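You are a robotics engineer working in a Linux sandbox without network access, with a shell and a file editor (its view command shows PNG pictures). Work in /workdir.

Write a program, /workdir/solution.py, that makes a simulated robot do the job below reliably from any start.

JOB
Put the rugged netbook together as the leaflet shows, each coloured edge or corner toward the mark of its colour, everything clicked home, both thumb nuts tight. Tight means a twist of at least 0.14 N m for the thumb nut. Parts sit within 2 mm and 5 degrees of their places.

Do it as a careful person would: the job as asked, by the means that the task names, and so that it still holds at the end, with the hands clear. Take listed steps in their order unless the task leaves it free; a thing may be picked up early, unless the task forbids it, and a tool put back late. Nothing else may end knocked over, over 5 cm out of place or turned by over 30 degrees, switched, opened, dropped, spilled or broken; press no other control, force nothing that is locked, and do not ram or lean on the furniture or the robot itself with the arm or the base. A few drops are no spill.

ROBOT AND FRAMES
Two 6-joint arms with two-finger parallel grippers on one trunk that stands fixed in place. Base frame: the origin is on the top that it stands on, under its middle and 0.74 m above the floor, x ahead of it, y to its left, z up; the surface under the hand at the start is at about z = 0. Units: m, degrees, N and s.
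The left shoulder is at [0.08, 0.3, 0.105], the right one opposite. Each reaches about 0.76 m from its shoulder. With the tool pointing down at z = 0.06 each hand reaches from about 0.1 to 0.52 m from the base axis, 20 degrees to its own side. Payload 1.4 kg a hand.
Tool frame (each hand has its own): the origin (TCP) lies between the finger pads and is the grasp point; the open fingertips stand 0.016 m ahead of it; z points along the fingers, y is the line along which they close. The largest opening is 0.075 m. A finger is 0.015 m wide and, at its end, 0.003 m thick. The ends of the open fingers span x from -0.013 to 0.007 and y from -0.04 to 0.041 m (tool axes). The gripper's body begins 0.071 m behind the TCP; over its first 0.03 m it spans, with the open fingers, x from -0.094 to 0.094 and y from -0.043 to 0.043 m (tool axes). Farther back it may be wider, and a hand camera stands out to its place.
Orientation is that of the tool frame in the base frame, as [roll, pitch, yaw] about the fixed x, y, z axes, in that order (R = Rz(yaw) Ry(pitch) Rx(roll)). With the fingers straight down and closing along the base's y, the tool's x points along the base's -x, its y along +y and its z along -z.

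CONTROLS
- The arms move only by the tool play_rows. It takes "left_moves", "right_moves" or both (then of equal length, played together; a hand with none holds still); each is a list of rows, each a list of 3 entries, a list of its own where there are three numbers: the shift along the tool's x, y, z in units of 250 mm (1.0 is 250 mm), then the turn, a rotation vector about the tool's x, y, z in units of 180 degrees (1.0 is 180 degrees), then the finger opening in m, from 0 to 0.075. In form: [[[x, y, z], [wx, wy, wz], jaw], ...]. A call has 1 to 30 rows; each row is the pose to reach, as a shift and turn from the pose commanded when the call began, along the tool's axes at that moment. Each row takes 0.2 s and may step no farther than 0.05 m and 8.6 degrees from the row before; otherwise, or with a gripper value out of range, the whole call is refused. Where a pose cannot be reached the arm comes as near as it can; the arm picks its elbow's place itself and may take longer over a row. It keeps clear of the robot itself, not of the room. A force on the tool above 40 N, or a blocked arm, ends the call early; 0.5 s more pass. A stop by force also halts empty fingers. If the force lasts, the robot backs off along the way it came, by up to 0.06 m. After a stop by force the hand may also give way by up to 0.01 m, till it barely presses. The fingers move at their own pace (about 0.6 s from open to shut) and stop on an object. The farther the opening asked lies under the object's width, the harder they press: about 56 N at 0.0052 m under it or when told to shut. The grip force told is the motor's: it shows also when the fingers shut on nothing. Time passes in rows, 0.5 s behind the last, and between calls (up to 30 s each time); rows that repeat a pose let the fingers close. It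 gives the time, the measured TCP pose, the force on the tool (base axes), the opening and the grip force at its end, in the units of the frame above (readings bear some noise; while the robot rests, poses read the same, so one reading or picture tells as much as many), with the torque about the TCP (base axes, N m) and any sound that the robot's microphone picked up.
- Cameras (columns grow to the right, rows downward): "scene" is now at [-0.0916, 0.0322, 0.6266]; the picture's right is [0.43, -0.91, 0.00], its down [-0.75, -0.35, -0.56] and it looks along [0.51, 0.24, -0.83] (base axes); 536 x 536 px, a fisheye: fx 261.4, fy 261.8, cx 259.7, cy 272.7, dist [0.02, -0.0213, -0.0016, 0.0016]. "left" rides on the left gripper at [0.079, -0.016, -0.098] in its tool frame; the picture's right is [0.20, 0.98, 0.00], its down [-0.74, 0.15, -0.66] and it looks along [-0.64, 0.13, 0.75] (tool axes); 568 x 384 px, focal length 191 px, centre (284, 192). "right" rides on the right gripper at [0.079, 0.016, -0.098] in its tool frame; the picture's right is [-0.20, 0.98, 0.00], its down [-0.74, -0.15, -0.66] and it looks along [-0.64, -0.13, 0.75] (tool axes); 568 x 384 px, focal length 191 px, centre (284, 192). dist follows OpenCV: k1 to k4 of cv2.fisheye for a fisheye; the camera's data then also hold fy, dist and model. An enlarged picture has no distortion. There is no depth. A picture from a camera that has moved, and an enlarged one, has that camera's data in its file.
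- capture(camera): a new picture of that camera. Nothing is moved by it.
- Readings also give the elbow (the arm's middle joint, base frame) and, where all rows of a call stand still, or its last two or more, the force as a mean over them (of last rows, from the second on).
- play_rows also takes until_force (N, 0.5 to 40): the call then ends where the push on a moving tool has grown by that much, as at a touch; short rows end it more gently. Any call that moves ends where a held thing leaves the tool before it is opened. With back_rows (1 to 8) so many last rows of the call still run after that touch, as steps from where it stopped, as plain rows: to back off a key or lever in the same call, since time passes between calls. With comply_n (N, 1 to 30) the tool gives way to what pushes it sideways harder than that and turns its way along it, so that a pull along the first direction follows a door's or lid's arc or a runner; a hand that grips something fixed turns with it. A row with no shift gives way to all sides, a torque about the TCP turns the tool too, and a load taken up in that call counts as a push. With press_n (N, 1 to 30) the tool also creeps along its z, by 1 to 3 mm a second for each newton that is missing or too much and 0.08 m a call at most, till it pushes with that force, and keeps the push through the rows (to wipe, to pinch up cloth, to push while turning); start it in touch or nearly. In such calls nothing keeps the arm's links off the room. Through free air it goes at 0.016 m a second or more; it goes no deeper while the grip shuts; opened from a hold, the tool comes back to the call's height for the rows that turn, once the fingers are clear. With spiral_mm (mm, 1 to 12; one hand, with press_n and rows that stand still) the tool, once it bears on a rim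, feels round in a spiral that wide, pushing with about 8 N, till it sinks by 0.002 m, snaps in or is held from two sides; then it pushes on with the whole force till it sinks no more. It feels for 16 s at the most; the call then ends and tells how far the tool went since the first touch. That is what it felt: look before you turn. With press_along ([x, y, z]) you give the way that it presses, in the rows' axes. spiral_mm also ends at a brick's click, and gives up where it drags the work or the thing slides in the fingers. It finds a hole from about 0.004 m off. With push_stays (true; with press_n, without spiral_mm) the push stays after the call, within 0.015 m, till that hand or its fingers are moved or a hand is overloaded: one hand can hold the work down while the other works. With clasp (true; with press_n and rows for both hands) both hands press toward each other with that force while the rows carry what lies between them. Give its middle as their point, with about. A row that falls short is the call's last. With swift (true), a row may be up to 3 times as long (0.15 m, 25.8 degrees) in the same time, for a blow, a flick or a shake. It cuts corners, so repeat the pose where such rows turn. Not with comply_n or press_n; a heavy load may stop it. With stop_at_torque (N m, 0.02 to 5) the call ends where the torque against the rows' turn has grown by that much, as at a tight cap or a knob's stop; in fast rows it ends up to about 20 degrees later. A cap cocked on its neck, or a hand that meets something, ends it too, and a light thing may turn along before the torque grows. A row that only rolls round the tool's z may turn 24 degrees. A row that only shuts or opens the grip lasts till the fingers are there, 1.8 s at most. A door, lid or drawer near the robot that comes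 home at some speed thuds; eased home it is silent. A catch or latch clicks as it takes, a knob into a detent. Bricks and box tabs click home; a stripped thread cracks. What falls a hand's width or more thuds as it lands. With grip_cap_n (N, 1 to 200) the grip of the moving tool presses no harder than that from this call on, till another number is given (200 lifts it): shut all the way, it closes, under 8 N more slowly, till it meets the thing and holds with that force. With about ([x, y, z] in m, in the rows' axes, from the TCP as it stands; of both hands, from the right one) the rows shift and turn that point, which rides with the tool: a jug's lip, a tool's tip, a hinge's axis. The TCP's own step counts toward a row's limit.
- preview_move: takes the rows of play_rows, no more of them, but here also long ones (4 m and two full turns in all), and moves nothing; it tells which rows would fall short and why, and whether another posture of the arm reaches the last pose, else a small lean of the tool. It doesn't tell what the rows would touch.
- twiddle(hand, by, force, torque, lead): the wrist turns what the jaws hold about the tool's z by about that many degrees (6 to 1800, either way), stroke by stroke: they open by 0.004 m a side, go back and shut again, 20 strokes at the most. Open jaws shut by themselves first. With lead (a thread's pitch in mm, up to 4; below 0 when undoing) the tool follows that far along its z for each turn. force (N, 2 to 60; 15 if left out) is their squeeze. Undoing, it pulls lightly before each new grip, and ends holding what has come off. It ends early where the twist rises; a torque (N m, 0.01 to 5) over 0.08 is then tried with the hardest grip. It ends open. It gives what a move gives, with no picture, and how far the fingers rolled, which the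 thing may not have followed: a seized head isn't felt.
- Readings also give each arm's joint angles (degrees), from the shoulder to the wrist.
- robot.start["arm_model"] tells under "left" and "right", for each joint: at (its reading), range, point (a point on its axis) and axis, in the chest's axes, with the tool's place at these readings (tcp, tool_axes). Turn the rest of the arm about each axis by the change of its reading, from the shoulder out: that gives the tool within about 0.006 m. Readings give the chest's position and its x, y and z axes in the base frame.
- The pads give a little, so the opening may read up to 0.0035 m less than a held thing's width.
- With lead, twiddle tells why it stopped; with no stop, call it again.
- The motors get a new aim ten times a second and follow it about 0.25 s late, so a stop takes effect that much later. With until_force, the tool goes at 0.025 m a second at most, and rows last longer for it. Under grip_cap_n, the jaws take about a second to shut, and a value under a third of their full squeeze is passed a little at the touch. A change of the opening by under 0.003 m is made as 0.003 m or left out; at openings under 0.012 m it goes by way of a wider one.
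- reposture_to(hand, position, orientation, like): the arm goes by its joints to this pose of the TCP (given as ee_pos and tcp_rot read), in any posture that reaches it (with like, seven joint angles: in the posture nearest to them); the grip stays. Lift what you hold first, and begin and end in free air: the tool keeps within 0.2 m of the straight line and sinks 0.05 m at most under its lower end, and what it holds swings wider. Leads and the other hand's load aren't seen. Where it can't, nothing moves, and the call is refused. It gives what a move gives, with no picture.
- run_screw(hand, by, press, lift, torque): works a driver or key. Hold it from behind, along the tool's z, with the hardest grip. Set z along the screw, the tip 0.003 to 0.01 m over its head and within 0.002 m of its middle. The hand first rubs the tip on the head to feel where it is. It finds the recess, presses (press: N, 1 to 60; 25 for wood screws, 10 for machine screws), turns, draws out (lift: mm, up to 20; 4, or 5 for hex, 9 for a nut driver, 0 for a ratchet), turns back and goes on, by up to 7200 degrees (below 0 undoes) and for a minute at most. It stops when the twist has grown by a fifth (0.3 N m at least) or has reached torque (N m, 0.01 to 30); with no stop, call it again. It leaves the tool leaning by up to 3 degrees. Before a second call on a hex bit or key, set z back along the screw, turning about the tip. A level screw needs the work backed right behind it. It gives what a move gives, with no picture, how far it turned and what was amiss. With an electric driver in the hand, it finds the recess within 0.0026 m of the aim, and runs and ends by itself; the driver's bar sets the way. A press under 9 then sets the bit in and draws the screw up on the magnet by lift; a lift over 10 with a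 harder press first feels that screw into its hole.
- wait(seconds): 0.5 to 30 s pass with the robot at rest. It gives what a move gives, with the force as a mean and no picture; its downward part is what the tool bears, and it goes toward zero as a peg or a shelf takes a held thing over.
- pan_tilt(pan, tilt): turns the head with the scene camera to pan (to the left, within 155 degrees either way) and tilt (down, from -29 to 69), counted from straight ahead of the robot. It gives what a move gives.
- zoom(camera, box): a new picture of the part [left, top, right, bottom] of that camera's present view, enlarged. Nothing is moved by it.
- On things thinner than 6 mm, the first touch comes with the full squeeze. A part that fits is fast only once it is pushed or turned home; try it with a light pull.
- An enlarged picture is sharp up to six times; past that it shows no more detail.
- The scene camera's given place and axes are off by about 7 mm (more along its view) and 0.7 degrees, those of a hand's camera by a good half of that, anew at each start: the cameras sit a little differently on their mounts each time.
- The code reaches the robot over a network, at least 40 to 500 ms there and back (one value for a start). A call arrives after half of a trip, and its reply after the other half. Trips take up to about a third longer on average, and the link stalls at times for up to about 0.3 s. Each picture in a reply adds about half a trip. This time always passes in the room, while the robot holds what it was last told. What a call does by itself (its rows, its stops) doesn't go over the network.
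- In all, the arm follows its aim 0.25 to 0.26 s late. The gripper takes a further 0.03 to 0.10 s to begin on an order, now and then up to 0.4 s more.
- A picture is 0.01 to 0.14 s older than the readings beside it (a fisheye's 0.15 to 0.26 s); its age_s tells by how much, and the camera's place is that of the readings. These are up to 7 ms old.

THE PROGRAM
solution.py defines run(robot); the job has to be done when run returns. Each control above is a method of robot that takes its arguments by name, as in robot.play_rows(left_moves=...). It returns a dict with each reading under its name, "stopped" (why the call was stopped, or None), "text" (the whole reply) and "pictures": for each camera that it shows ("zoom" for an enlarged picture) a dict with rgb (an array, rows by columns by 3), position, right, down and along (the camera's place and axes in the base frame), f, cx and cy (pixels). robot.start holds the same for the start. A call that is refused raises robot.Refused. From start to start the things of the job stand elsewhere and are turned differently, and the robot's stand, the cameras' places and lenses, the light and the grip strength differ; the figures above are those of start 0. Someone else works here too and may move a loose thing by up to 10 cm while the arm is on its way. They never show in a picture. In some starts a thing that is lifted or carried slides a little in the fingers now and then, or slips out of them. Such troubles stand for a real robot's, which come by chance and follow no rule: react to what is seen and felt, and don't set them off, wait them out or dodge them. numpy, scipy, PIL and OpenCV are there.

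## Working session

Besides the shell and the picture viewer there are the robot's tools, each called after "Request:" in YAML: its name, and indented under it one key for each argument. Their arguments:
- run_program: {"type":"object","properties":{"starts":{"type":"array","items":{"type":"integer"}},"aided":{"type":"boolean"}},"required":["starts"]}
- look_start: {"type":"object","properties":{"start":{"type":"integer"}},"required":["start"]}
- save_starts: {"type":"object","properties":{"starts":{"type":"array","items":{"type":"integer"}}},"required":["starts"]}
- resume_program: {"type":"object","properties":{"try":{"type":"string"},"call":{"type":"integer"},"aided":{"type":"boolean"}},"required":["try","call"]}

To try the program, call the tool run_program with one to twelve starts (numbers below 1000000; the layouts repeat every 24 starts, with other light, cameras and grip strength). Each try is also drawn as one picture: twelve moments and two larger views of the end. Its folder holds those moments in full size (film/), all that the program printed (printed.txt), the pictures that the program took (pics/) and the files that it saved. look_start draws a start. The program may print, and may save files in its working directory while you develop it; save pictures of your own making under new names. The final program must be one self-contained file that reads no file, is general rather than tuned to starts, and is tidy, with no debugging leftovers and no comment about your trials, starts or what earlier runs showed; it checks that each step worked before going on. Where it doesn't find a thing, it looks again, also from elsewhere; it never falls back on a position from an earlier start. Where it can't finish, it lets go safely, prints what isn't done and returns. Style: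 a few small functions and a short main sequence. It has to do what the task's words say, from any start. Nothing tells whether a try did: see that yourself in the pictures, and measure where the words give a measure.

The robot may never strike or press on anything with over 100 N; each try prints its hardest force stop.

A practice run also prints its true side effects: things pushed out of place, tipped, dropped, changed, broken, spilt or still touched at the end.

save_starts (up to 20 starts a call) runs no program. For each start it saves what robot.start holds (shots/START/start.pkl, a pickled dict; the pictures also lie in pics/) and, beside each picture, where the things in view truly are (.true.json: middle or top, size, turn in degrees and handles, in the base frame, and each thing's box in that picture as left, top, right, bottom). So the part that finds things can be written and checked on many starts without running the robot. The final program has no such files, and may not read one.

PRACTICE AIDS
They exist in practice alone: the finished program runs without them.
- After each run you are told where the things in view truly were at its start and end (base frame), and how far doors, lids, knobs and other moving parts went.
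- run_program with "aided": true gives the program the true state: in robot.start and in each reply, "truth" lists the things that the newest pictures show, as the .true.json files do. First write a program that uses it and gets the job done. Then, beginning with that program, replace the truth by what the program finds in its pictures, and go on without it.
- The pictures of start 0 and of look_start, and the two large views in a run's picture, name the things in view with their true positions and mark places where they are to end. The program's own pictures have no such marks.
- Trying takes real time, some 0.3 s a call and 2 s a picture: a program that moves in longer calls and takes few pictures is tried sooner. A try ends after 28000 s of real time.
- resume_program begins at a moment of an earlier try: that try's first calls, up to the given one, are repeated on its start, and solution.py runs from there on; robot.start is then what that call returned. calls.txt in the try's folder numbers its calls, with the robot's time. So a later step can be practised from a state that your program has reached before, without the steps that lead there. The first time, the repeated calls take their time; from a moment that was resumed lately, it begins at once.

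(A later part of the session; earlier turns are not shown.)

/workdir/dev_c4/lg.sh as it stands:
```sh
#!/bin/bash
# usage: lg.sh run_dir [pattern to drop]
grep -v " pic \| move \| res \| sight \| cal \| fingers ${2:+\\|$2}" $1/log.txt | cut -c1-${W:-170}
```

```bash
cd /workdir; cat dev/survey.py
```

```text
from scipy.optimize import least_squares
from plan import *


# ---------------------------------------------------------------- the state of the job

class Part:
    def __init__(self, kind, place):
        self.kind, self.shape, self.weight = kind, SHAPES[kind], KINDS[kind].weight
        self.place, self.home, self.seated = place, place, False


class Job:
    """The arms, the furniture, the netbook with what is in it so far, and the parts that are still loose."""

    def __init__(self, robot):
        self.robot, self.furniture, self.head = robot, [(STANDS, np.eye(4))], np.eye(4)
        self.arms = [Arm(robot, side, self.furniture) for side in ('left', 'right')]
        self.netbook, self.built, self.mat, self.at_work = None, NETBOOK, None, None
        self.loose, self.todo, self.tried = [], SEATS[:], []

    def things(self, but=None):
        """All that lies on the bench, as (shape, pose) pairs."""
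        return [(self.built, self.netbook), *[(p.shape, p.place) for p in self.loose if p is not but]]

    def screens(self, but=None):
        """All that hides the mats, except the parts of one kind."""
        return [*self.furniture, (HULL, self.netbook), *[(p.shape, p.place) for p in self.loose if p.kind != but]]

    def clicked(self):
        return any(arm.clicked for arm in self.arms)

    def in_netbook(self, part):
        return HULL.gaps(apply(inv(self.netbook), part.place[None, :3, 3]) * [1, 1, 0])[0] < 0

    def lacking(self, kind):
        return sum(seat.kind == kind for seat in self.todo) - sum(part.kind == kind for part in self.loose)

    def use(self, arm):
        """Clears the way for this arm; for None, both arms are parked."""
        for other in self.arms:
            if other is not arm:
                other.park()
        self.at_work = arm
        return arm

    def finish(self, seat, part):
        blocks = [(apply(seat.place, lower), apply(seat.place, upper), *rest) for lower, upper, *rest in part.shape.blocks]
        self.built = Shape(self.built.blocks + blocks, 2 * MM)
        self.loose.remove(part)
        self.tried.clear()
        self.todo = [other for other in self.todo if other is not seat]


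def seen_from(view, things):
    return [*view.blind, *[(shape, inv(view.place) @ place) for shape, place in things]]


# ---------------------------------------------------------------- calibration

def find_fingers(arm):
    """Finds where the camera sits relative to the fingertips; returns the share of their edges that were seen."""
    arm.mount = arm.told_mount
    view, guess = arm.look([arm.hand()[:3, 3] + 0.012 * UP], 0.04), inv(arm.mount)
    fits = [fit(view, fingers(arm.width), guess, spread(5, 0.4), [], (6, 4, 3, 2, 1, 0.6), guess @ pose(shift))
            for shift in product((-8 * MM, -3 * MM, 3 * MM, 8 * MM), repeat=3)]
    tips, share, _ = max(fits, key=lambda found: found[1])
    arm.mount = inv(tips)
    log('fingers', share, arm.mount[:3, 3] * 1e3)
    return share


def viewpoints(arm, netbook, count):
    """Varied postures from which the camera overlooks the netbook."""
    found = []
    for x, y, yaw, lean in product(np.arange(0.18, 0.39, 0.04), np.arange(-0.24, 0.25, 0.04), range(-180, 180, 30), (0, -15)):
        hand = flat(x, netbook[1, 3] + y, 0.08, yaw) @ pose(rotation=turn([0, np.radians(lean), 0]))
        seen, angles = apply(inv(hand @ arm.mount), netbook[:3, 3]), arm.solve(hand)
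        if (arm.chain.room(angles) > 3 and seen[2] > 0.85 * np.linalg.norm(seen) and arm.inward * hand[1, 3] < 0.1
                and ball_gap(arm.balls(angles), arm.furniture) > 0.02):
            found.append((seen[2], angles))
    nearest = min(distance for distance, _ in found)
    found = np.array([angles for distance, angles in found if distance < nearest + 0.1])
    chosen = [found[np.abs(found - arm.ready).max(1).argmin()]]
    while len(chosen) < count:
        gaps = np.linalg.norm((found[:, None] - chosen) * [1, 1.5, 1.5, 2, 2, 0.6], axis=2).min(1)
        chosen.append(found[gaps.argmax()])
    return sorted(chosen, key=lambda angles: angles[5])


def sight_netbook(job, view, radius, yaws):
    """Finds the netbook in a view whose place is known only roughly: its pose there, share and covariance."""
    for drop in (0, 0.012, -0.012):
        _, guess = search(view, job.built, inv(view.place) @ job.netbook @ flat(z=drop), radius, yaws, view.blind)
        found = fit(view, job.built, guess, spread(10, 3), view.blind, (10, 8, 6, 4, 2, 1, 1))
        if found[1] > 0.75:
            break
    log('sight', found[1])
    return found


def calibrate(job):
    """Looks at the netbook from several postures, and fits the joints' errors and the netbook's place to that."""
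    sightings, rough = [], job.netbook
    for arm in job.arms:
        for angles in viewpoints(job.use(arm), rough, 4):
            arm.travel(angles)
            found = sight_netbook(job, arm.look(), 0.05, range(-9, 10, 3))
            sightings += [(arm, arm.angles, *found)] * bool(found[1] > 0.65)
        if sum(sighting[0] is arm for sighting in sightings) < 2:
            raise Mishap(f"the {arm.side} camera doesn't see the netbook")

    def adopt(values):
        for arm, errors in zip(job.arms, values[3:].reshape(2, 2, 6)):
            arm.offsets, arm.gains = errors[0] * np.radians(1.5), 1 + errors[1] * 0.012
        job.netbook = rough @ flat(*values[:2] * 0.03, 0, values[2] * 3)

    def misses(values):
        adopt(values)
        return np.concatenate([values, *[
            np.linalg.solve(np.linalg.cholesky(covariance + np.diag(spread(0.4, 0.12) ** 2)),
                            between(seen, inv(arm.hand(angles) @ arm.mount) @ job.netbook))
            for arm, angles, seen, _, covariance in sightings]])

    adopt(least_squares(misses, np.zeros(27), loss='soft_l1', f_scale=2, max_nfev=25).x)
    log('N', job.netbook[:3, 3] * 1e3, yaw_of(job.netbook), between(rough, job.netbook) * U)


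# ---------------------------------------------------------------- surveying the bench

TILES = [(-53, 48), (-16, 42), (23, 43), (59, 48), (27, 69), (-25, 69)]


def head_look(job, pan, tilt, half=90):
    """An enlarged picture of the middle of the scene camera's view."""
    job.robot.pan_tilt(pan=float(pan), tilt=float(tilt))
    job.robot.wait(seconds=0.5)
    x, y = (job.robot.start['pictures']['scene'][key] for key in ('cx', 'cy'))
    view = View(*job.robot.zoom(camera='scene', box=[x - half, y - half, x + half, y + half])['pictures'].values())
    view.place, view.blind = view.told @ job.head, []
    return view


def head_sighting(job, radius, yaws):
    """Aims the scene camera at the netbook; returns the view and the netbook's pose in it."""
    x, y, z = job.netbook[:3, 3] - [-0.08, 0, 0.63]
    view = head_look(job, np.degrees(np.arctan2(y, x)), np.degrees(np.arctan2(-z, np.hypot(x, y))), 60 + 300 * radius)
    seen, share, _ = sight_netbook(job, view, radius, yaws)
    if share < 0.5:
        raise Mishap("the netbook isn't seen")
    return view, seen


def find_netbook(job, radius):
    view, seen = head_sighting(job, radius, range(-32, 33, 4))
    found = view.place @ seen
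    job.netbook = flat(*found[:2, 3], BOARD_HEIGHT, yaw_of(found))


def patches(grid, mask, rows, columns):
    """The grid's points in each sizeable patch that is left when the mask is opened by such a rectangle."""
    opened = cv2.morphologyEx(mask.astype(np.uint8), cv2.MORPH_OPEN, np.ones((rows, columns)), borderValue=0)
    labels = cv2.connectedComponents(opened)[1]
    found = [grid[labels == k] for k, size in enumerate(np.bincount(labels.ravel())) if k and size > 600]
    if not found:
        raise Mishap("the bench isn't made out")
    return found


def find_furniture(job, views):
    """Finds the bench's edges with what stands beyond them, the leaflet and the pink mat."""
    grid = plane_grid(flat(0.42, 0.05), (0.46, 0.82), 4 * MM, 0)
    rgb, nearness = np.zeros(grid.shape, np.float32), np.zeros(grid.shape[:2])
    for view in views:
        points = apply(inv(view.place), grid)
        central = unit(points)[..., 2] * view.holds(view.pixels(points))
        better = central > nearness
        rgb[better], nearness[better] = view.colours(view.pixels(points))[better], central[better]
    found = cv2.medianBlur(balanced(rgb, nearness > 0), 5)
    blue, pink = near_hue(found, BLUE, 0.17) & (nearness > 0), near_hue(found, PINK, 0.14)
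    bench = np.concatenate(patches(grid, blue, 5, 5))
    (_, right, _), (far, left, _) = np.percentile(bench, [0.05, 99.95], axis=0) / MM
    rest = ~blue & (grid[..., 0] < far * MM) & (grid[..., 1] > right * MM) & (grid[..., 1] < left * MM)
    sheet = max(patches(grid, rest, 81, 21), key=lambda points: points[:, 0].max())
    edge = sheet[sheet[:, 0] < sheet[:, 0].min() + 0.03]
    (x, y), _, yaw = cv2.minAreaRect(max(patches(grid, pink, 3, 3), key=len)[:, :2].astype(np.float32))
    job.mat = flat(x, y, 0, (yaw + 45) % 90 - 45)
    room = Shape([slab(*sides, -50, top, GREY, False) for *sides, top in [
        (-200, 1000, -1000, right - 20, 900), (far + 15, 1000, -1000, 1000, 900), (-200, 1000, left + 60, 1000, 300),
        (-200, 1000, -1000, right, 3), (far, 1000, -1000, 1000, 3), (-200, 1000, left, 1000, 3), (-400, -60, -1000, 1000, 3)]])
    job.furniture[1:] = [(room, np.eye(4)), (LEAFLET, flat(sheet[:, 0].min(), edge[:, 1].mean()))]
    log('furniture', far, left, right, job.furniture[2][1][:2, 3] * 1e3, job.mat[:2, 3] * 1e3, yaw_of(job.mat))


def blots(view, hidden):
    """The middle, length and breadth of each patch on the bench that differs from the mats."""
    grid = plane_grid(inv(view.place) @ flat(0.36, 0.07), (0.42, 0.72), 2 * MM, 6 * MM)
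    found, _ = rectify(view, grid, seen_from(view, hidden))
    mask = cv2.morphologyEx((np.linalg.norm(found, axis=2) > 0.22).astype(np.uint8), cv2.MORPH_CLOSE, np.ones((2, 2)))
    for outline in cv2.findContours(mask, cv2.RETR_EXTERNAL, cv2.CHAIN_APPROX_SIMPLE)[0]:
        (column, row), sides, _ = cv2.minAreaRect(outline)
        if cv2.contourArea(outline) > 15 and min(sides) > 3:
            yield flat(0.36, 0.07) @ flat(*(np.array([column, row]) - np.array(grid.shape[1::-1]) // 2) * 2 * MM), \
                np.sort(sides) * 2 * MM


def identify(job, view, kind, middle, radius, hidden):
    """Fits a part of this kind near the middle of a blot; returns it with a rating, which is 0 where it doesn't fit."""
    shape, others, (turns, _, perch, *_) = SHAPES[kind], seen_from(view, hidden), KINDS[kind]
    on_mat = PINK_MAT.gaps(apply(inv(job.mat), middle[None, :3, 3]))[0] < MM
    guess = inv(view.place) @ middle @ flat(z=perch * MM if on_mat else 0)
    radius += np.linalg.norm(shape.corners.min(0)[:2] + shape.corners.max(0)[:2]) / 2
    _, guess = search(view, shape, guess, radius, range(0, 360 // turns if turns < 3 else 1, 10), others)
    place, share, _ = fit(view, shape, guess, spread((5, 5, 0.1), (0.1, 0.1, 5)), others, (6, 4, 3, 2))
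    alike, _ = search(view, shape, place, 2 * MM, [0], others)
    log('cand', kind, float(alike), share, (view.place @ place)[:2, 3] * 1e3, yaw_of(view.place @ place))
    rating = alike + share / 2 - 0.2 * (perch == 0 if on_mat else perch > 5)
    return rating * (alike > 0.6 and share > 0.45), Part(kind, view.place @ place)


def find_parts(job, views):
    """Adds the lacking parts that the views show on the bench: first those that lie free, then those that don't."""
    for free in (True, False):
        hidden, found = job.screens(), []
        wanted = {kind: np.sort(np.ptp(SHAPES[kind].corners, axis=0)[:2]) for kind in SHAPES if job.lacking(kind) > 0}
        for view in views if wanted else []:
            for middle, sides in blots(view, hidden):
                nearness = [unit(apply(inv(other.place), middle[:3, 3]))[2] for other in (view, *views)]
                for kind, size in wanted.items():
                    fitting = (sides > 0.7 * size).all() and (sides < 1.1 * size + 0.018).all()
                    if fitting and nearness[0] > max(nearness) - 0.02 if free else (sides > 0.4 * size).all():
                        found.append(identify(job, view, kind, middle, abs(sides[1] - size[1]) / 2 + 0.012, hidden))
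        for rating, part in sorted(found, key=lambda pair: -pair[0]):
            taken = any(ball_gap(np.r_[part.place[:3, 3], 0.02 if other.kind == part.kind else 0.008][None],
                                 [(other.shape, other.place)]) < 0 for other in job.loose)
            if rating > 1.08 and job.lacking(part.kind) > 0 and not taken:
                job.loose.append(part)
                log('found', part.kind, rating, part.place[:3, 3] * 1e3, yaw_of(part.place))


def outlook(arm, target):
    """The posture that gives the hand's camera the best sight of a point on the bench, or None."""
    hands = [arm.base @ flat(yaw=bearing) @ flat(distance, 0, 0.11, twist) @ pose(rotation=turn([0, np.radians(lean), 0]))
             for bearing, distance, twist, lean in product(range(-84, 85, 12), (0.22, 0.29, 0.36), range(-90, 91, 30),
                                                           (0, -15, -30))]
    seen = np.array([apply(inv(hand @ arm.mount), target) for hand in hands])
    for k in np.argsort(np.linalg.norm(unit(seen) - [0, -0.3, 0.95], axis=1) + 2 * np.abs(seen[:, 2] - 0.25))[:300]:
        angles, eye = arm.solve(hands[k]), (hands[k] @ arm.mount)[:3, 3]
        sight = np.c_[np.linspace(eye, target + 0.01 * UP, 30), np.zeros(30)]
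        if arm.chain.room(angles) > 3 and ball_gap(np.r_[arm.balls(angles), sight], arm.furniture) > 5 * MM:
            if arm.route(arm.ready, angles)[0] > 5 * MM:
                return angles


def sweep(job):
    """Goes over the bench with the hands' cameras while parts are lacking, beginning where the head sees least."""
    targets = [(0.14, 0.56), *apply(job.furniture[2][1], [[0.1, 0.28, 0], [0.1, -0.28, 0]])[:, :2], (0.14, -0.4),
               (0.4, 0.56), (0.22, 0.36), (0.46, 0.25), (0.46, 0), (0.5, -0.3), (0.28, -0.18), (0.14, 0.05)]
    for x, y in targets:
        if any(job.lacking(kind) > 0 for kind in SHAPES):
            arm, target = job.arms[int(y < 0)], np.array([x, y, 0])
            arm.jaw, arm.drift = WIDE, np.eye(4)
            if (angles := outlook(arm, target)) is not None:
                job.use(arm).travel(angles)
                view = arm.look([target], 0.18)
                find_parts(job, [view])
                log('sweep', x, y, [kind for kind in SHAPES if job.lacking(kind)])
                show('sweep', view, seen_from(view, job.things()[1:]))
```

```bash
cd /workdir; cat dev/work.py
```

```text
from survey import *


# ---------------------------------------------------------------- looking closely

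def locate(job, arm, part, radius):
    """Finds a part on the bench within radius of where it is thought to lie; returns the share of its edges seen."""
    view = arm.look(apply(part.place, part.shape.corners), radius + 0.008)
    guess, turns = inv(view.place) @ part.place, KINDS[part.kind].turns
    if radius:
        yaws = [0] if turns > 2 else range(-12, 13, 4) if radius < 0.05 else range(0, 360 // turns, 6)
        alike, guess = search(view, part.shape, guess, radius, yaws, seen_from(view, job.screens(part)))
        log('search', part.kind, radius, float(alike))
        if alike < 0.6:
            show('nofind', view, [(part.shape, guess)])
            return 0
    doubt = spread((5, 5, 3), (3, 3, 4) if part.kind == 'heat sink' else (0.7, 0.7, 0.01 if turns > 2 else 4))
    place, share, _ = fit([view], part.shape, guess, doubt, view.blind, reaches=(3, 2, 1, 0.6))
    log('locate', part.kind, share, between(part.place, view.place @ place) * U, (view.place @ place)[:3, 3] * 1e3)
    show('locate', view, [(part.shape, place)])
    if share > 0.45:
        part.place = view.place @ place
    return share * (share > 0.45)


def register(job, arm, view, doubt, part):
    """Corrects the arm's idea of where its hand is by what the view shows of the netbook round the part."""
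    guess, others = inv(view.place) @ job.netbook, seen_from(view, [(part.shape, part.place)])
    place, share, _ = fit([view], job.built, guess, spread(doubt, doubt / 6), others,
                          reaches=(doubt + 2, doubt / 2 + 1.5, 1.5, 1))
    log('register', share, between(guess, place) * U)
    if share < 0.5:
        show('noreg', view, [(job.built, place)])
        raise Mishap("the netbook isn't seen where it stood")
    arm.drift = job.netbook @ inv(view.place @ place) @ arm.drift
    view.place = arm.hand() @ arm.mount


def regauge(job, arm, view, reach):
    """Measures how the held part sits between the fingers, where it may have slid."""
    part, closing, guess = arm.held, np.abs(arm.grasp[:3, 1]) > 0.7, inv(arm.grasp @ arm.mount)
    turning = np.where(closing, reach, 0.3) * [1, 1, 0.01 if KINDS[part.kind].turns > 2 else 1]
    place, share, _ = fit([view], part.shape, guess, spread(np.where(closing, 0.3, reach / 2), turning),
                          seen_from(view, [(job.built, job.netbook)]), reaches=(reach, 0.6 * reach, 1, 0.6, 0.6))
    log('regauge', share, between(guess, place) * U)
    show('held', view, [(part.shape, place), (job.built, inv(view.place) @ job.netbook)])
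    if share < 0.35:
        raise Mishap(f"the {part.kind} isn't seen between the fingers")
    arm.grasp, part.place = inv(arm.mount @ place), view.place @ place


def sight_load(job, arm, doubt):
    """Looks at the netbook and at the part that the hand holds over it."""
    arm.held.place = arm.hand() @ inv(arm.grasp)
    view = arm.look(apply(arm.held.place, arm.held.shape.corners), 0.2 if doubt > 3 else 0.04)
    register(job, arm, view, doubt, arm.held)
    regauge(job, arm, view, max(doubt, 2))


def inspect(job, arm, part, doubt=2):
    """Measures where a part lies in the netbook."""
    view = arm.look(apply(part.place, part.shape.corners), 0.2 if doubt > 3 else 0.04)
    register(job, arm, view, doubt, part)
    guess, others = inv(view.place) @ part.place, seen_from(view, [(job.built, job.netbook)])
    turning = (2, 2, 0.01 if KINDS[part.kind].turns > 2 else 4)
    fits = [fit([view], part.shape, guess, spread((4, 4, 2), turning), others, reaches=(3, 2, 1, 0.6), start=guess @ shift)
            for shift in (flat(), flat(0.004), flat(-0.004), flat(0, 0.004), flat(0, -0.004))]
    place, share, _ = max(fits, key=lambda found: found[1] + 0.03 * (found is fits[0]))
    log('inspect', part.kind, share, between(guess, place) * U)
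    show('inspect', view, [(part.shape, place), (job.built, inv(view.place) @ job.netbook)])
    if share < 0.4:
        job.loose.remove(part)
        raise Mishap(f"the {part.kind} isn't seen where it was put")
    part.place = view.place @ place


def misfit(kind, goal, place):
    """How far the part's guides lie to the side of where they should, and how far the highest one lies above it."""
    off, lever, turns = between(goal, place), KINDS[kind].lever * MM, KINDS[kind].turns
    twist = (off[5] + np.pi / turns) % (2 * np.pi / turns) - np.pi / turns
    tilt = np.linalg.norm((inv(goal) @ place)[:2, 2])
    log('misfit', off * U)
    return np.linalg.norm(off[:2]) + lever * abs(twist) / 2, off[2] + lever * tilt / 2


# ---------------------------------------------------------------- taking parts and putting them down

def settle(arm, goal, rise, tolerance, lever):
    """Corrects the posture until the shoulder alone would lower the hand to the goal; returns how far it was off."""
    errors = []
    for attempt in range(16):
        landing = arm.swung(arm.angles, goal[2, 3])
        miss = np.r_[goal[:3, 3] - arm.hand(landing)[:3, 3], turn_of(goal @ inv(arm.hand(landing)))]
        error = np.linalg.norm(miss[:2]) + abs(miss[5]) * lever * MM
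        above, tilt = arm.hand()[2, 3] - goal[2, 3], np.degrees(np.linalg.norm(miss[3:5]))
        errors.append(error + max(above - 2 * rise, 0))
        log('align', attempt, miss * U, 'above', above * 1e3)
        if error > 5 * MM or tilt > 1.5 + attempt / 10 or not 0.4 * rise < above < rise + 5 * MM:
            arm.follow(arm.straight(arm.angles, arm.swung(arm.reach(goal), goal[2, 3] + rise), 0.008))
        elif error > tolerance * (1 + attempt / 8):
            steps = np.linalg.solve(arm.chain.jacobian(landing)[np.ix_([2, 0, 1, 5], [1, 3, 4, 5])], miss[[2, 0, 1, 5]])
            arm.follow([arm.angles + np.r_[0, 0, 0, steps[1:]]])
        else:
            return errors[0]
    raise Mishap(f"the {arm.side} hand doesn't settle")


def descend(arm, height):
    """Lowers the hand to about this height, unless something is in the way."""
    arm.lower(height)
    for _ in range(4):
        if arm.hand()[2, 3] > height + 0.5 * MM:
            arm.send([arm.command + [0, 0.003, 0, 0, 0, 0]])


def take(job, arm, part, hold):
    """From above the part, brings the fingers round it and shuts them."""
    goal, top = part.place @ hold.grasp, part.shape.corners[:, 2].max() - hold.grasp[2, 3]
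    arm.jaw = min(widest(goal, hold.width, job.things(part)), WIDE)
    arm.move(flat(z=top + 0.007) @ goal)
    settle(arm, goal, 5 * MM, 1.2 * MM, hold.width / MM / 2)
    descend(arm, goal[2, 3])
    slip = between(hold.grasp, inv(part.place) @ arm.hand())
    arm.grip(0.0)
    log('gripped', slip * U, arm.width * 1e3, hold.width * 1e3, arm.reply[arm.side + '_grip_force'])
    if not -5 * MM < arm.width - hold.width < 1.5 * MM or slip[2] > min(0.6 * top, 4 * MM):
        raise Mishap(f"the fingers didn't close on the {part.kind} as they should")
    arm.held, arm.grasp = part, nudge(hold.grasp, slip * [1, 0, 1, 0, 1, 0])


def pick(job, part, hold):
    """Goes to the part and takes it; returns False if it lies elsewhere now, so that a new plan is needed."""
    arm, planned = job.use(hold.arm), hold.hand @ inv(hold.grasp)
    arm.jaw, arm.drift, part.place = min(hold.width + 0.024, WIDE), np.eye(4), planned
    arm.travel(arm.reach(flat(z=0.035) @ hold.hand))
    if job.in_netbook(part):
        inspect(job, arm, part, 5)
    elif not (share := locate(job, arm, part, 0.025)):
        arm.rise(0.05, rests=3)
        if not locate(job, arm, part, 0.12):
            job.loose.remove(part)
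        return False
    elif np.linalg.norm(between(planned, part.place) * [1, 1, 1, 0, 0, 0.07]) > 0.018:
        return False
    elif share < 0.8 or np.linalg.norm(between(planned, part.place)[:3]) > 0.008:
        arm.move(flat(z=0.025) @ part.place @ hold.grasp)
        locate(job, arm, part, 0)
    part.home = part.place
    take(job, arm, part, hold)
    arm.rise(0.02, rests=0)
    return True


def release(job, arm):
    """Opens the fingers as far as there is room, and rises."""
    part, arm.held = arm.held, None
    part.place = arm.hand() @ inv(arm.grasp)
    arm.grip(widest(arm.hand(), arm.width + 1.2 * MM, job.things(part)))
    arm.rise(part.shape.corners[:, 2].max() - arm.grasp[2, 3] + 0.012, rests=3)


def lay_down(job, arm, place):
    """Puts the held part down on the bench."""
    part, goal = arm.held, place @ arm.grasp
    arm.travel(arm.reach(flat(z=0.012) @ goal))
    arm.move(flat(z=-0.003) @ goal, free=False)
    descend(arm, goal[2, 3] - 0.003)
    release(job, arm)
    part.place = flat(*part.place[:2, 3], place[2, 3], yaw_of(part.place))


# ---------------------------------------------------------------- setting parts into the netbook

def wiggle(arm):
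    """Shakes the wrist a little, to help a part that rests on the edge of its guides to slide in."""
    ways = np.array([[1, 0, 1], [0, 1, -1], [-1, 0, 1], [0, -1, -1], [0.5, 0, 0.5], [0, 0.5, 0], [0, 0, 0]])
    arm.send([arm.command + np.r_[0, 0, 0, way * (arm.play[3:] + 0.02)] for way in ways for _ in range(2)], rests=1)


def enter(arm, level, depth):
    """Lowers the held part into its guides. With the part at their bottom, the hand is at the given level."""
    def above():
        return arm.hand()[2, 3] - level

    arm.lower(level + depth - 5 * MM)
    log('touch', above() * 1e3, 'depth', depth * 1e3)
    if above() > max(depth - 2.5 * MM, 2.5 * MM):
        wiggle(arm)
        log('wiggled', above() * 1e3)
    if 2 * MM < above() < depth - 1.5 * MM:
        arm.rise(-above() - 2 * MM, rests=3)
        log('sunk', above() * 1e3)
    if above() > 0.7 * MM:
        arm.press(6)
        log('eased', above() * 1e3)


def insert(job, seat, hold):
    """Carries the held part to its seat and sets it in, trying again till it is seen to lie within its guides."""
    arm, kind = hold.arm, KINDS[seat.kind]
    place = flat(z=kind.proud * MM) @ hold.hand @ inv(hold.grasp)
    depth = job.netbook[2, 3] + seat.entry - place[2, 3]
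    entry = flat(z=depth) @ place
    arm.travel(arm.reach(flat(z=0.02) @ entry @ arm.grasp))
    arm.clicked = False
    for attempt in range(6):
        for look in range(4):
            sight_load(job, arm, 1.5 if look else 5)
            if settle(arm, entry @ arm.grasp, 0.006, 0.6 * MM, kind.lever) < 2.5 * MM and look:
                break
        enter(arm, (place @ arm.grasp)[2, 3], depth)
        if arm.clicked:
            return
        sight_load(job, arm, 1.5)
        aside, above = misfit(seat.kind, place, arm.held.place)
        log('SEATED', attempt, aside * 1e3, above * 1e3, depth * 1e3)
        if aside < 2.5 * MM and above < depth - 2 * MM or depth < 5 * MM and aside < (1.2 + attempt / 4) * MM:
            return
        arm.rise(depth - above + 0.012, rests=3)
    raise Mishap(f"the {seat.kind} doesn't go into its seat")


def hover(job, arm, part, hand):
    """Brings this arm's open hand to a pose over the part in the netbook, and measures where the part lies."""
    if arm is not job.at_work or np.abs(arm.reach(hand) - arm.angles).max() > 0.3:
        job.use(arm).jaw, arm.drift = 0.04, np.eye(4)
        arm.travel(arm.reach(hand))
        inspect(job, arm, part, 5)


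def push_home(job, seat, part, forces):
    """Presses on the middle of the seated part with the shut fingertips."""
    top = job.netbook @ seat.place @ flat(z=1 - part.shape.cast(UP, -UP[None])[0][0])
    options = holds(job.arms, 'fingertips', top, job.things(part), 0, 3 * MM, near=job.at_work).values()
    hold = min(options, key=lambda hold: hold.strain + (hold.arm.leverage(hold.arm.solve(hold.hand)) / 0.04) ** 2)
    arm, rise = hold.arm, part.place[2, 3] - (job.netbook @ seat.place)[2, 3] + 0.006
    log('push', arm.side, np.degrees(arm.solve(hold.hand) - arm.angles), hold.strain, top[2, 3] * 1e3)
    hover(job, arm, part, flat(z=rise + 0.015) @ hold.hand)
    arm.grip(0.0)
    settle(arm, hold.hand, rise, 1.5 * MM, 0)
    arm.lower(top[2, 3] - 2 * MM)
    before = arm.hand()[2, 3] - top[2, 3]
    arm.clicked = False
    arm.press(*forces)
    log('PUSHED', before * 1e3, between(hold.hand, arm.hand()) * U, arm.clicked)
    part.clicked = arm.clicked
    arm.rise(0.012)
    arm.jaw = 0.04
    arm.rise(0.012, rests=3)


def set_in(job, seat, hold):
    """Sets the held part into its seat, presses it if it clicks there, and lets go."""
    arm, part, kind = hold.arm, hold.arm.held, KINDS[seat.kind]
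    insert(job, seat, hold)
    if kind.clicks and not arm.clicked and not kind.proud:
        arm.press(10, 15, 20, 26, 32)
    part.seated, part.clicked = True, arm.clicked
    release(job, arm)
    inspect(job, arm, part)


def secure(job, seat, part):
    """Checks how the part lies in its seat, and pushes it home if it isn't yet."""
    clicks = KINDS[seat.kind].clicks
    for forces in ((10, 15, 20, 26, 32, 38), (38,), None):
        aside, above = misfit(seat.kind, job.netbook @ seat.place, part.place)
        log('CHECK', seat.kind, aside * 1e3, above * 1e3, part.clicked)
        if part.clicked or aside < 1.5 * MM and above < 1.8 * MM and not clicks:
            return
        if aside > 3 * MM or not forces:
            part.seated = False
            raise Mishap(f"the {seat.kind} doesn't lie in its seat")
        push_home(job, seat, part, forces if clicks else (8,))
        inspect(job, job.at_work, part)


# ---------------------------------------------------------------- the thumb nuts

PITCH = 0.8 * MM
TIGHT = 0.26  # N m as read, of which the joints' friction makes up about 0.07


def stroke_for(job, place):
    """The arm that can turn a nut at this place the farthest, and the hand's poses for that clockwise stroke."""
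    hands, runs = np.array([place @ flat(z=3.5 * MM, yaw=-yaw) for yaw in range(0, 720, 7)]), []
    for arm in job.arms:
        angles = arm.solve(hands)
        clear = np.minimum(arm.chain.room(angles), arm.chain.room(arm.solve(flat(z=0.015) @ hands))) > 4
        clear[clear] = [ball_gap(arm.balls(posture), job.furniture) > 5 * MM for posture in angles[clear]]
        runs += [(arm, hands[first:last]) for first, last in np.flatnonzero(np.diff(np.r_[0, clear, 0])).reshape(-1, 2)]
    return max(runs, key=lambda run: len(run[1]))


def turn_nut(arm, hands, height, squeeze):
    """Gives a nut at this height above its seat one stroke; returns whether the wrist felt it tight.

    The fingers slide on a tight nut, so their squeeze limits the twist.
    """
    postures = arm.solve(flat(z=height) @ hands)
    now = np.abs(postures[:, 5] - arm.angles[5]).argmin()
    arm.follow([*arm.solve(flat(z=height + 3 * MM) @ hands[now::-1]), postures[0]])
    arm.grip(0.0, grip_cap_n=squeeze, rests=5)
    if not 0.016 < arm.width < 0.022:
        raise Mishap("the fingers didn't close on the nut")
    for piece in np.array_split(postures[1:], len(hands) // 6 if height < 1.3 * MM else 1):
        arm.follow(piece, rests=2, free=False)
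        twist = arm.reply[arm.side + '_torque'][2]
        log('TW', twist, arm.width * 1e3, arm.reply[arm.side + '_grip_force'], (arm.hand() - hands[0])[2, 3] * 1e3)
        if twist > TIGHT:
            break
    arm.grip(0.04, grip_cap_n=200)
    return twist > TIGHT


def tighten(job, seat, part):
    """Turns the nut down until it is felt to be tight and seen to be down."""
    goal, tight, squeeze = job.netbook @ seat.place, False, 40
    arm, hands = stroke_for(job, goal)
    log('STROKE', arm.side, 7 * (len(hands) - 1))
    hover(job, arm, part, flat(z=0.022) @ hands[0])
    for _ in range(7):
        aside, height = misfit('nut', goal, part.place)
        log('NUT', tight, aside * 1e3, height * 1e3)
        if tight and height < 1.3 * MM:
            return
        if aside > 2.5 * MM:
            part.seated = False
            raise Mishap("the nut isn't on its stud")
        arm.jaw = 0.04
        sunk = np.arange(0, 2.8 * MM, PITCH * 7 * (len(hands) - 1) / 360)
        tight = any(turn_nut(arm, hands, max(height - depth, 0), squeeze) for depth in sunk)
        squeeze += 6 * (height < 1.3 * MM)
        arm.rise(0.02, rests=3)
        inspect(job, arm, part)
    raise Mishap("the nut doesn't get tight")
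```

```bash
cd /workdir; cat dev/main.py; cat solution.py; cat dev/off.py dev/lg.sh dev/truth.py dev/mont.py
```

```text
from work import *


# ---------------------------------------------------------------- planning the next move

def free_spots(job, part):
    """Places on the blue mat with room for the part, the most comfortable first."""
    things, found = [*job.screens(), (PINK_MAT, job.mat)], []
    outline, turns = part.shape.edges[::12, :3] * [1, 1, 0] + 2 * MM * UP, KINDS[part.kind].turns
    for x, y, yaw in product(np.arange(0.12, 0.5, 0.03), np.arange(-0.45, 0.6, 0.03), range(0, 360 // turns, 45)):
        spot, reaches = flat(x, y, 0, yaw), np.hypot(x - 0.06, y - np.array([0.3, -0.3]))
        if ball_gap(np.c_[apply(spot, outline), np.zeros(len(outline))], things) > 0.025:
            found.append((np.abs(reaches - 0.3).min() + 0.5 * np.abs(reaches - 0.3).max(), spot))
    return [spot for _, spot in sorted(found, key=lambda pair: pair[0])]


def relay(job, part, starts, ends):
    """The easiest move to a spot on the bench from which the part can go on, with the strain of both moves."""
    options = []
    for spot in free_spots(job, part)[:48]:
        middles = holds(job.arms, part.kind, spot, job.things(part), 8 * MM, among={*starts, *ends})
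        first, second = easiest(starts, middles), easiest(middles, ends)
        if first and second:
            options.append((max(first[0], second[0]) + 4, *first[1:]))
        if len(options) > 7:
            break
    return min(options, key=lambda option: option[0], default=None)


def manner(hold):
    return hold.arm.side, *hold.grasp[:2, 1].round()


def choose(job, seat):
    """The part to take for the seat and its holds at the start and the end, which may be a spot on the bench."""
    parts, options = [part for part in job.loose if part.kind == seat.kind], []
    parts = [part for part in parts if job.in_netbook(part)] or parts
    for part in parts:
        starts = holds(job.arms, seat.kind, part.place, job.things(part), (3 if job.in_netbook(part) else 8) * MM)
        ends = holds(job.arms, seat.kind, job.netbook @ seat.place, job.things(part), 3 * MM,
                     lift=(KINDS[seat.kind].proud + 2.3) * MM)
        starts = {key: hold._replace(strain=hold.strain + job.tried.count(manner(hold))) for key, hold in starts.items()}
        move = easiest(starts, ends)
        log('direct', seat.kind, len(starts), len(ends), move and move[0])
        if not move or move[0] > 12:
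            move = min(filter(None, [move, relay(job, part, starts, ends)]), key=lambda option: option[0], default=None)
        options += [(*move, part)] if move else []
    if not options:
        raise Mishap(f"no way is found to bring the {seat.kind} to its seat")
    return min(options, key=lambda option: option[0])[1:]


def bring(job, seat):
    """Moves a part one step toward the seat: into it, or to a spot on the bench."""
    start, end, part = choose(job, seat)
    log('=====', seat.kind, start.arm.side, start.width * 1e3, 'strain', start.strain, end.strain, 'lean', np.degrees(np.arccos(min(1, end.hand[2, 2]))))
    job.tried.append(manner(start))
    if pick(job, part, start):
        part.place = end.hand @ inv(end.grasp)
        if job.in_netbook(part):
            set_in(job, seat, end)
        else:
            lay_down(job, end.arm, part.place)


def fill(job, seat):
    """Puts a part into the seat and makes it fast."""
    for _ in range(10):
        try:
            if not any(part.kind == seat.kind for part in job.loose):
                look_for(job, seat.kind)
            if not any(part.seated for part in job.loose):
                bring(job, seat)
            for part in [part for part in job.loose if part.seated]:
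                (tighten if seat.kind == 'nut' else secure)(job, seat, part)
                return job.finish(seat, part)
        except (Mishap, job.robot.Refused) as trouble:
            print(f'{seat.kind}: {trouble}')
            log('MISHAP', trouble)
            recover(job)
    raise Mishap(f"the {seat.kind} can't be fitted")


def let_go(job):
    """Puts back what a hand still holds, frees the fingers and parks the arms."""
    for arm in job.arms:
        if arm.held:
            arm.rise(0.02, rests=5)
        if arm.held and arm.width > 4 * MM:
            lay_down(job, arm, arm.held.home)
        elif arm.held:
            job.loose.remove(arm.held)
            arm.held = None
        elif arm.hand()[2, 3] < CRUISE:
            arm.grip(arm.width + 0.008, grip_cap_n=200)
            arm.rise(0.03)
    job.use(None)


def recover(job):
    """Clears the hands after a mishap, and looks whether the netbook has been moved."""
    let_go(job)
    before = job.netbook
    find_netbook(job, 0.12)
    log('netbook', between(before, job.netbook) * U)
    if np.abs(between(before, job.netbook) * [1, 1, 1, 0, 0, 0.15]).max() < 5 * MM:
        job.netbook = before


def look_for(job, kind):
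    """Surveys the bench anew."""
    job.use(None)
    find_parts(job, [head_look(job, *tile) for tile in TILES])
    sweep(job)
    if not any(part.kind == kind for part in job.loose):
        raise Mishap(f'no {kind} is seen')


def prepare(job):
    """Calibrates the cameras and the arms, and finds the netbook, the furniture and the parts."""
    for arm in job.arms:
        find_fingers(arm)
    job.use(None)
    job.netbook = flat(0.29, 0.12, BOARD_HEIGHT, -90)
    find_netbook(job, 0.16)
    view, seen = head_sighting(job, 0.03, range(-4, 5, 2))
    views = [head_look(job, *tile) for tile in TILES]
    find_furniture(job, views)
    calibrate(job)
    job.head = inv(view.told) @ job.netbook @ inv(seen)
    log('head', between(np.eye(4), job.head) * U)
    for tile in views:
        tile.place = tile.told @ job.head
    find_furniture(job, views)
    find_parts(job, views)
    sweep(job)
    return views
import sys; sys.path.insert(0,'/workdir/dev')
import main
from main import *
import devlog,os,pickle,truth,traceback,time
def work(robot):
    st=int(os.getcwd().split('start')[-1]); job=Job(robot); t=time.time()
    views=prepare(job); log('PREPARED',[(k,job.lacking(k)) for k in SHAPES if job.lacking(k)])
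    pickle.dump([(v.rgb.astype(np.uint8),v.f,v.centre,v.told,v.place) for v in views],open('views.pkl','wb'))
    n=[0]; keep=main.recover
    def rec(job):
        keep(job); n[0]+=1
        if n[0]>1: raise Mishap('stop')
    main.recover=rec
    for seat in {8:SEATS[:4]+SEATS[15:16],1:SEATS[4:8],0:SEATS[8:12]+SEATS[16:18],18:SEATS[12:14]}[st]:
        n[0]=0
        try: fill(job,seat)
        except Mishap as e: log('GAVE UP',e); job.loose=[p for p in job.loose if not p.seated]
    job.use(None); log('END')
def run(robot):
    devlog.S['on']=True
    try: work(robot)
    except Exception: log('CRASH',traceback.format_exc())
from main import *
from tools import draw
import json,glob,re,pickle,os
from PIL import Image
np.set_printoptions(precision=2,suppress=True,linewidth=200)
def pic(path):
    d=json.load(open(path[:-4]+'.json')); d['rgb']=np.array(Image.open(path).convert('RGB')); return d
_c={}
def rawpath(run,ov):
    if run not in _c: _c[run]={f:cv2.resize(cv2.imread(f)[::-1,::-1],(71,48),interpolation=cv2.INTER_AREA).mean(2).ravel() for f in glob.glob(f'/workdir/runs/{run}/pics/*.png')}
    o=cv2.resize(cv2.imread(glob.glob(f'/workdir/runs/{run}/ov/{ov:03d}_*.jpg')[0]),(71,48),interpolation=cv2.INTER_AREA).astype(float).mean(2).ravel()
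    return max(_c[run],key=lambda f:np.corrcoef(_c[run][f]**.6,o)[0,1])
def netbook(run):
    w=[float(x) for x in re.findall(r'-?\d+\.?\d*',[l for l in open(f'/workdir/runs/{run}/log.txt') if ' N [' in l][0].split(' N ')[1])]
    return flat(w[0]*MM,w[1]*MM,w[2]*MM,w[3])
def view_net(run,ov):
    v=View(pic(rawpath(run,ov))); v.blind=[]; N=netbook(run)
    best=max((fit([v],NETBOOK,inv(v.told)@N,spread(15,4),reaches=(10,8,6,4,2,1,1),start=inv(v.told)@N@flat(x,y,z)) for x,y,z in product((-.012,0,.012),(-.012,0,.012),(-.006,.006))),key=lambda f:f[1])
    return v,fit([v],NETBOOK,best[0],spread(15,4),reaches=(1,1,.6,.6))[0],best[1]
import truth,devlog,time
def offjob(run):
    st=int(run.split('start')[-1]); job=Job(truth.Fake(st%24)); job.netbook=netbook(run); V=[]
    for rgb,f,c,told,place in pickle.load(open(f'/workdir/runs/{run}/views.pkl','rb')):
        v=View.__new__(View); v.rgb,v.f,v.centre,v.told,v.place,v.blind=rgb.astype(np.float32),f,c,told,place,[]; v.size=np.array(rgb.shape[1::-1]); V.append(v)
    find_furniture(job,V); job.loose=[Part(k,P) for k,P in truth.parts(st)]
    return job,V
#!/bin/bash
# usage: lg.sh run_dir [pattern to drop]
grep -v " pic \| move \| res \| sight \| cal \| fingers \| cand \| found \| route \| furniture ${2:+\\|$2}" $1/log.txt | cut -c1-${W:-170}
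import sys; sys.path.insert(0,'/workdir/dev')
from shapes import *
import json,glob,pickle
NAMES={'processor':'processor','blower fan':'fan','copper heat sink':'heat sink','slim disk':'disk','charging inlet':'inlet','speaker':'speaker','service cover':'cover','spring clip':'clip','blue memory board':'memory','wireless card':'wireless card','coin cell':'coin cell','netbook battery':'battery','rubber foot':'foot','thumb nut':'nut'}
def convert(t):
    k=NAMES[t['name']]; c=t['centre']; z=max(t['foot_top_z'][0],0)
    P=flat(c[0],c[1],z,t['yaw'])
    if k=='clip': P=P@flat(yaw=30.26)
    if k=='heat sink': P=flat(c[0],c[1],max(c[2]-.003,0.),t['yaw'])@flat(.0363,.015)
    return k,P
def parts(st):
    T={}
    for f in glob.glob(f'/workdir/shots/{st%24}/pics/*.true.json'):
        for t in json.load(open(f))['things']: T[(t['name'],tuple(t['centre']))]=t
    return [convert(t) for t in T.values()]
class Fake:
    def __init__(s,st): s.start=pickle.load(open(f'/workdir/shots/{st}/start.pkl','rb'))
import sys,glob
from PIL import Image, ImageDraw
def mont(fs,out,cols=3,rot=False,gain=1.0,scale=1):
    ims=[Image.open(f).convert('RGB') for f in fs]
    if scale!=1: ims=[i.resize((int(i.width*scale),int(i.height*scale)),Image.LANCZOS) for i in ims]
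    w=max(i.width for i in ims);h=max(i.height for i in ims)
    rows=(len(ims)+cols-1)//cols
    M=Image.new('RGB',(w*cols,h*rows))
    for k,(i,f) in enumerate(zip(ims,fs)):
        if rot: i=i.rotate(180)
        if gain!=1: i=i.point(lambda v:min(255,int(255*(v/255)**(1/gain))))
        ImageDraw.Draw(i).text((2,2),f.split('/')[-1],fill=(255,255,0))
        M.paste(i,(w*(k%cols),h*(k//cols)))
    M.save(out)
if __name__=='__main__':
    import argparse
    a=argparse.ArgumentParser(); a.add_argument('fs',nargs='+'); a.add_argument('-o',default='/workdir/tmp/m0.png'); a.add_argument('-c',type=int,default=3); a.add_argument('-r',action='store_true'); a.add_argument('-g',type=float,default=1); a.add_argument('-s',type=float,default=1)
    a=a.parse_args(); mont(a.fs,a.o,a.c,a.r,a.g,a.s)
```

View /workdir/start0/pics/000_scene.png

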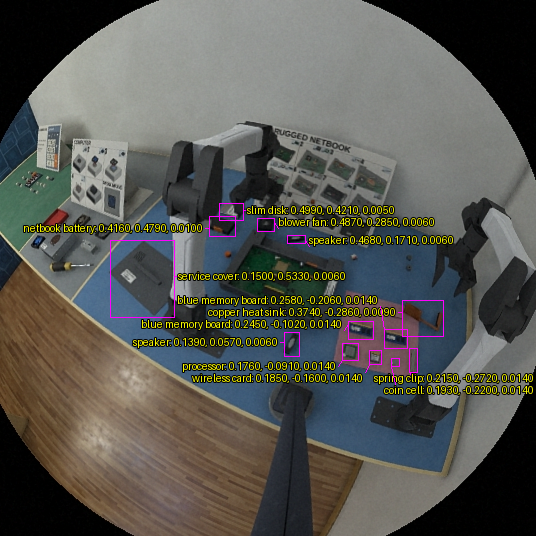

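```bash
cd /workdir; ls tmp | head -80; ls runs | tail -20; cat shots/0/pics/000_scene.true.json | head -c 1800
```

```text
C006.pkl
C006b.pkl
P006.pkl
V006.pkl
a.txt
b.txt
cal009.pkl
ch3.pkl
cycle.pkl
f0a.png
f0b.png
f1a.png
f1b.png
insp.pkl
m0.png
m1.png
nets.pkl
v0.png
v1.png
v2.png
v3.png
v4.png
v5.png
v6.png
v7.png
v8.png
v9.png
016_start2
016_start3
016_start4
017_start0
017_start1
017_start18
017_start8
018_start0
018_start13
018_start6
018_start9
019_start18
020_start0
020_start1
020_start18
020_start8
021_start0
021_start1
021_start18
021_start8
{"time_s": 0.0, "things": [{"name": "processor", "centre": [0.176, -0.091, 0.014], "size": [0.035, 0.035, 0.003], "yaw": 7.0, "tilt": 0, "foot_top_z": [0.012, 0.015], "box": [342, 343, 358, 360]}, {"name": "blower fan", "centre": [0.487, 0.285, 0.006], "size": [0.05, 0.05, 0.011], "yaw": 106.0, "tilt": 0, "foot_top_z": [0.0, 0.011], "box": [257, 218, 274, 231]}, {"name": "copper heat sink", "centre": [0.374, -0.286, 0.009], "size": [0.134, 0.071, 0.011], "yaw": 82.0, "tilt": 3, "foot_top_z": [0.0, 0.018], "box": [402, 300, 443, 336]}, {"name": "slim disk", "centre": [0.499, 0.421, 0.005], "size": [0.054, 0.078, 0.009], "yaw": 0.0, "tilt": 0, "foot_top_z": [0.0, 0.009], "box": [219, 203, 243, 220]}, {"name": "charging inlet", "centre": [0.479, -0.025, 0.006], "size": [0.014, 0.016, 0.012], "yaw": -136.0, "tilt": 0, "foot_top_z": [0.0, 0.012]}, {"name": "speaker", "centre": [0.139, 0.057, 0.006], "size": [0.056, 0.016, 0.012], "yaw": -3.0, "tilt": 0, "foot_top_z": [0.0, 0.012], "box": [284, 332, 299, 356]}, {"name": "speaker", "centre": [0.468, 0.171, 0.006], "size": [0.056, 0.016, 0.012], "yaw": 124.0, "tilt": 0, "foot_top_z": [0.0, 0.012], "box": [287, 235, 305, 243]}, {"name": "service cover", "centre": [0.15, 0.533, 0.006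], "size": [0.25, 0.164, 0.012], "yaw": -101.0, "tilt": 0, "foot_top_z": [0.0, 0.012], "box": [110, 240, 174, 317]}, {"name": "spring clip", "centre": [0.215, -0.272, 0.014], "size": [0.062, 0.043, 0.003], "yaw": -23.0, "tilt": 0, "foot_top_z": [0.012, 0.015], "box": [409, 348, 417, 372]}, {"name": "blue memory board", "centre": [0.245, -0.102, 0.014], "size": [0.068, 0.03, 0.004], "yaw": -83.0, "tilt": 0, "foot_top_z": [0.012, 0.016], "box": [348, 321, 373, 339]}, {"name": "blue memory board", "centre": [0.258, -0.206, 0.014], "size": [0.068, 0.03, 0
```

```bash
cd /workdir; ls runs | head -40; ls runs/002*/pics | head -30; grep -n "MISHAP\|GAVE\|CRASH" runs/021_*/log.txt
```

```text
002_start0
003_start0
004_start0
005_start0
006_start0
007_start0
008_start0
009_start0
009_start1
009_start2
009_start3
009_start4
009_start5
010_start0
010_start1
010_start2
010_start3
011_start0
011_start4
011_start6
011_start7
012_start6
013_start3
014_start3
015_start1
015_start18
015_start3
015_start5
016_start1
016_start2
016_start3
016_start4
017_start0
017_start1
017_start18
017_start8
018_start0
018_start13
018_start6
018_start9
000_left.json
000_left.png
000_right.json
000_right.png
000_scene.json
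000_scene.png
001_zoom.json
001_zoom.png
002_zoom.json
002_zoom.png
003_zoom.json
003_zoom.png
004_zoom.json
004_zoom.png
005_zoom.json
005_zoom.png
runs/021_start0/log.txt:357:383/507 MISHAP the inlet isn't seen where it was put
runs/021_start0/log.txt:500:606/761 MISHAP no inlet is seen
runs/021_start0/log.txt:506:623/778 GAVE UP stop
runs/021_start0/log.txt:744:887/1156 MISHAP the foot doesn't lie in its seat
runs/021_start0/log.txt:802:954/1268 MISHAP the left hand doesn't settle
runs/021_start0/log.txt:814:975/1306 GAVE UP stop
runs/021_start1/log.txt:417:400/597 MISHAP the wireless card doesn't lie in its seat
runs/021_start1/log.txt:611:613/879 MISHAP the right arm was stopped: stopped in row 3 (right hand): the arm was blocked (hand on something outside); the commanded pose is now the measured one
runs/021_start1/log.txt:667:697/973 MISHAP the left hand doesn't settle
runs/021_start1/log.txt:674:710/993 GAVE UP stop
runs/021_start8/log.txt:267:246/366 MISHAP no way is found to bring the heat sink to its seat
runs/021_start8/log.txt:275:270/404 MISHAP no way is found to bring the heat sink to its seat
runs/021_start8/log.txt:278:270/421 GAVE UP stop
runs/021_start8/log.txt:467:458/679 MISHAP the battery doesn't lie in its seat
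runs/021_start8/log.txt:490:504/724 MISHAP the fingers didn't close on the battery as they should
runs/021_start8/log.txt:497:518/740 GAVE UP stop
```

```bash
cd /workdir; W=150 dev/lg.sh runs/021_start8 " align \| register \| regauge \| search \| misfit \| direct \| TW " | tail -75
```

```text
117/138 N [289.1  149.58  23.5 ] -89.94 [ 0.94  1.21  0.    0.    0.   -0.4 ]
117/138 head [-6.61  2.73  2.3   0.18  0.62  0.13]
117/198 PREPARED []
117/200 ===== fan left 50.00 strain 1.60 1.76 lean 5.00
168/238 locate fan 0.99 [ 0.73  0.49 -2.51  0.09  0.03 -0.25] [484.97 278.68  -2.51]
179/249 gripped [ 0.04 -0.42  0.46  0.05 -0.08 -0.17] 48.80 50.00 55.20
196/274 touch 4.44 depth 7.00
197/277 sunk 0.58
197/279 SEATED 0 0.43 1.18 7.00
202/286 inspect fan 0.89 [-0.05  0.35 -1.05  2.3  -0.38 -0.18]
202/286 CHECK fan 0.70 -0.35 False
202/287 ===== processor left 35.00 strain 1.14 2.19 lean 0.00
209/295 locate processor 0.96 [ 2.77 -2.54  2.01 -0.24  0.04  0.56] [217.34 -69.35  14.01]
220/306 gripped [-0.71 -0.26 -2.67  0.41  0.22  0.04] 33.80 35.00 54.40
240/345 touch 2.40 depth 2.70
241/348 pressed 6.00 [-0.5, 0.37, 7.65] False [334.76 164.45  23.85]
242/350 eased 2.70
242/352 SEATED 0 0.43 2.79 2.70
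246/358 inspect processor 0.76 [-0.52  0.49 -2.33  0.83 -0.28  0.08]
246/358 CHECK processor 0.46 0.56 False
270/393 netbook [-0.13 -0.04  0.    0.    0.   -0.02]
270/421 netbook [-0.13 -0.03  0.    0.    0.   -0.02]
270/421 GAVE UP stop
270/422 ===== clip right 10.80 strain 2.35 4.85 lean 15.00
302/432 locate clip 0.87 [ 9.33  2.18 -3.71 -0.   -0.14  0.44] [ 200.3  -253.06    8.29]
304/435 locate clip 0.78 [-0.37 -0.67 -0.59  0.02 -0.07  0.52] [ 200.73 -252.43    7.69]
311/441 gripped [ 0.69 -0.68  0.31 -0.09  0.13 -0.25] 10.00 10.80 55.10
343/505 touch 2.84 depth 3.40
346/512 wiggled 2.33
348/515 pressed 6.00 [-0.49, -0.66, 7.07] False [334.22 168.52  33.16]
349/517 eased 5.54
349/519 SEATED 0 2.91 5.62 3.40
368/555 touch 1.96 depth 3.40
370/558 pressed 6.00 [-3.21, -3.62, 5.09] False [333.92 166.09  29.67]
371/560 eased 2.02
371/561 SEATED 1 0.37 2.65 3.40
373/566 pressed 10.00 [1.62, 1.32, 12.12] False [334.37 165.72  29.04]
374/569 pressed 15.00 [-1.1, -1.49, 15.76] False [334.29 164.53  27.43]
376/571 pressed 20.00 [-2.39, -2.39, 20.02] False [333.73 163.45  25.72]
377.0 REPLY {'heard': 'snap'}
377/575 pressed 26.00 [-2.63, -2.81, 25.06] True [332.49 161.81  19.16]
382/584 inspect clip 0.87 [ 0.18  0.84 -0.42  0.01  0.19  0.2 ]
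382/584 CHECK clip 0.60 -1.16 True
382/585 ===== battery left 47.40 strain 1.15 1.67 lean 0.00
405/605 locate battery 0.94 [ 2.13  1.88 -2.27  0.1  -0.15 -0.56] [436.75 447.3   -2.27]
415/613 gripped [ 1.25  0.55  0.33 -0.09  0.53  0.07] 47.60 47.40 55.20
452/668 touch 4.71 depth 10.80
453/671 sunk 0.61
453/673 SEATED 0 0.84 1.04 10.80
458/679 inspect battery 0.58 [-0.98  3.8  -0.59 -0.14 -0.28 -0.03]
458/679 CHECK battery 4.04 7.53 False
458/679 MISHAP the battery doesn't lie in its seat
473/699 netbook [-0.13  0.01  0.    0.    0.   -0.03]
473/699 ===== battery left 47.40 strain 2.00 1.56 lean 0.00
491/713 inspect battery 0.63 [ 0.75 -3.14  5.14  1.06  0.5  -0.06]
504/724 gripped [ 0.23 -0.54 -2.55 -0.64 -0.06  0.15] 0.00 47.40 38.50
518/740 netbook [-0.13  0.07  0.    0.    0.   -0.01]
518/740 GAVE UP stop
518/740 END
```

```bash
cd /workdir; python dev/mont.py runs/002_start0/pics/00[1-5]_zoom.png -c 3 -s 0.9 && echo ok; ls runs/003_start0/pics | head -30
```

```text
ok
000_left.json
000_left.png
000_right.json
000_right.png
000_scene.json
000_scene.png
003_scene.json
003_scene.png
004_zoom.json
004_zoom.png
005_zoom.json
005_zoom.png
006_zoom.json
006_zoom.png
007_zoom.json
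007_zoom.png
008_zoom.json
008_zoom.png
009_zoom.json
009_zoom.png
012_left.json
012_left.png
013_zoom.json
013_zoom.png
```

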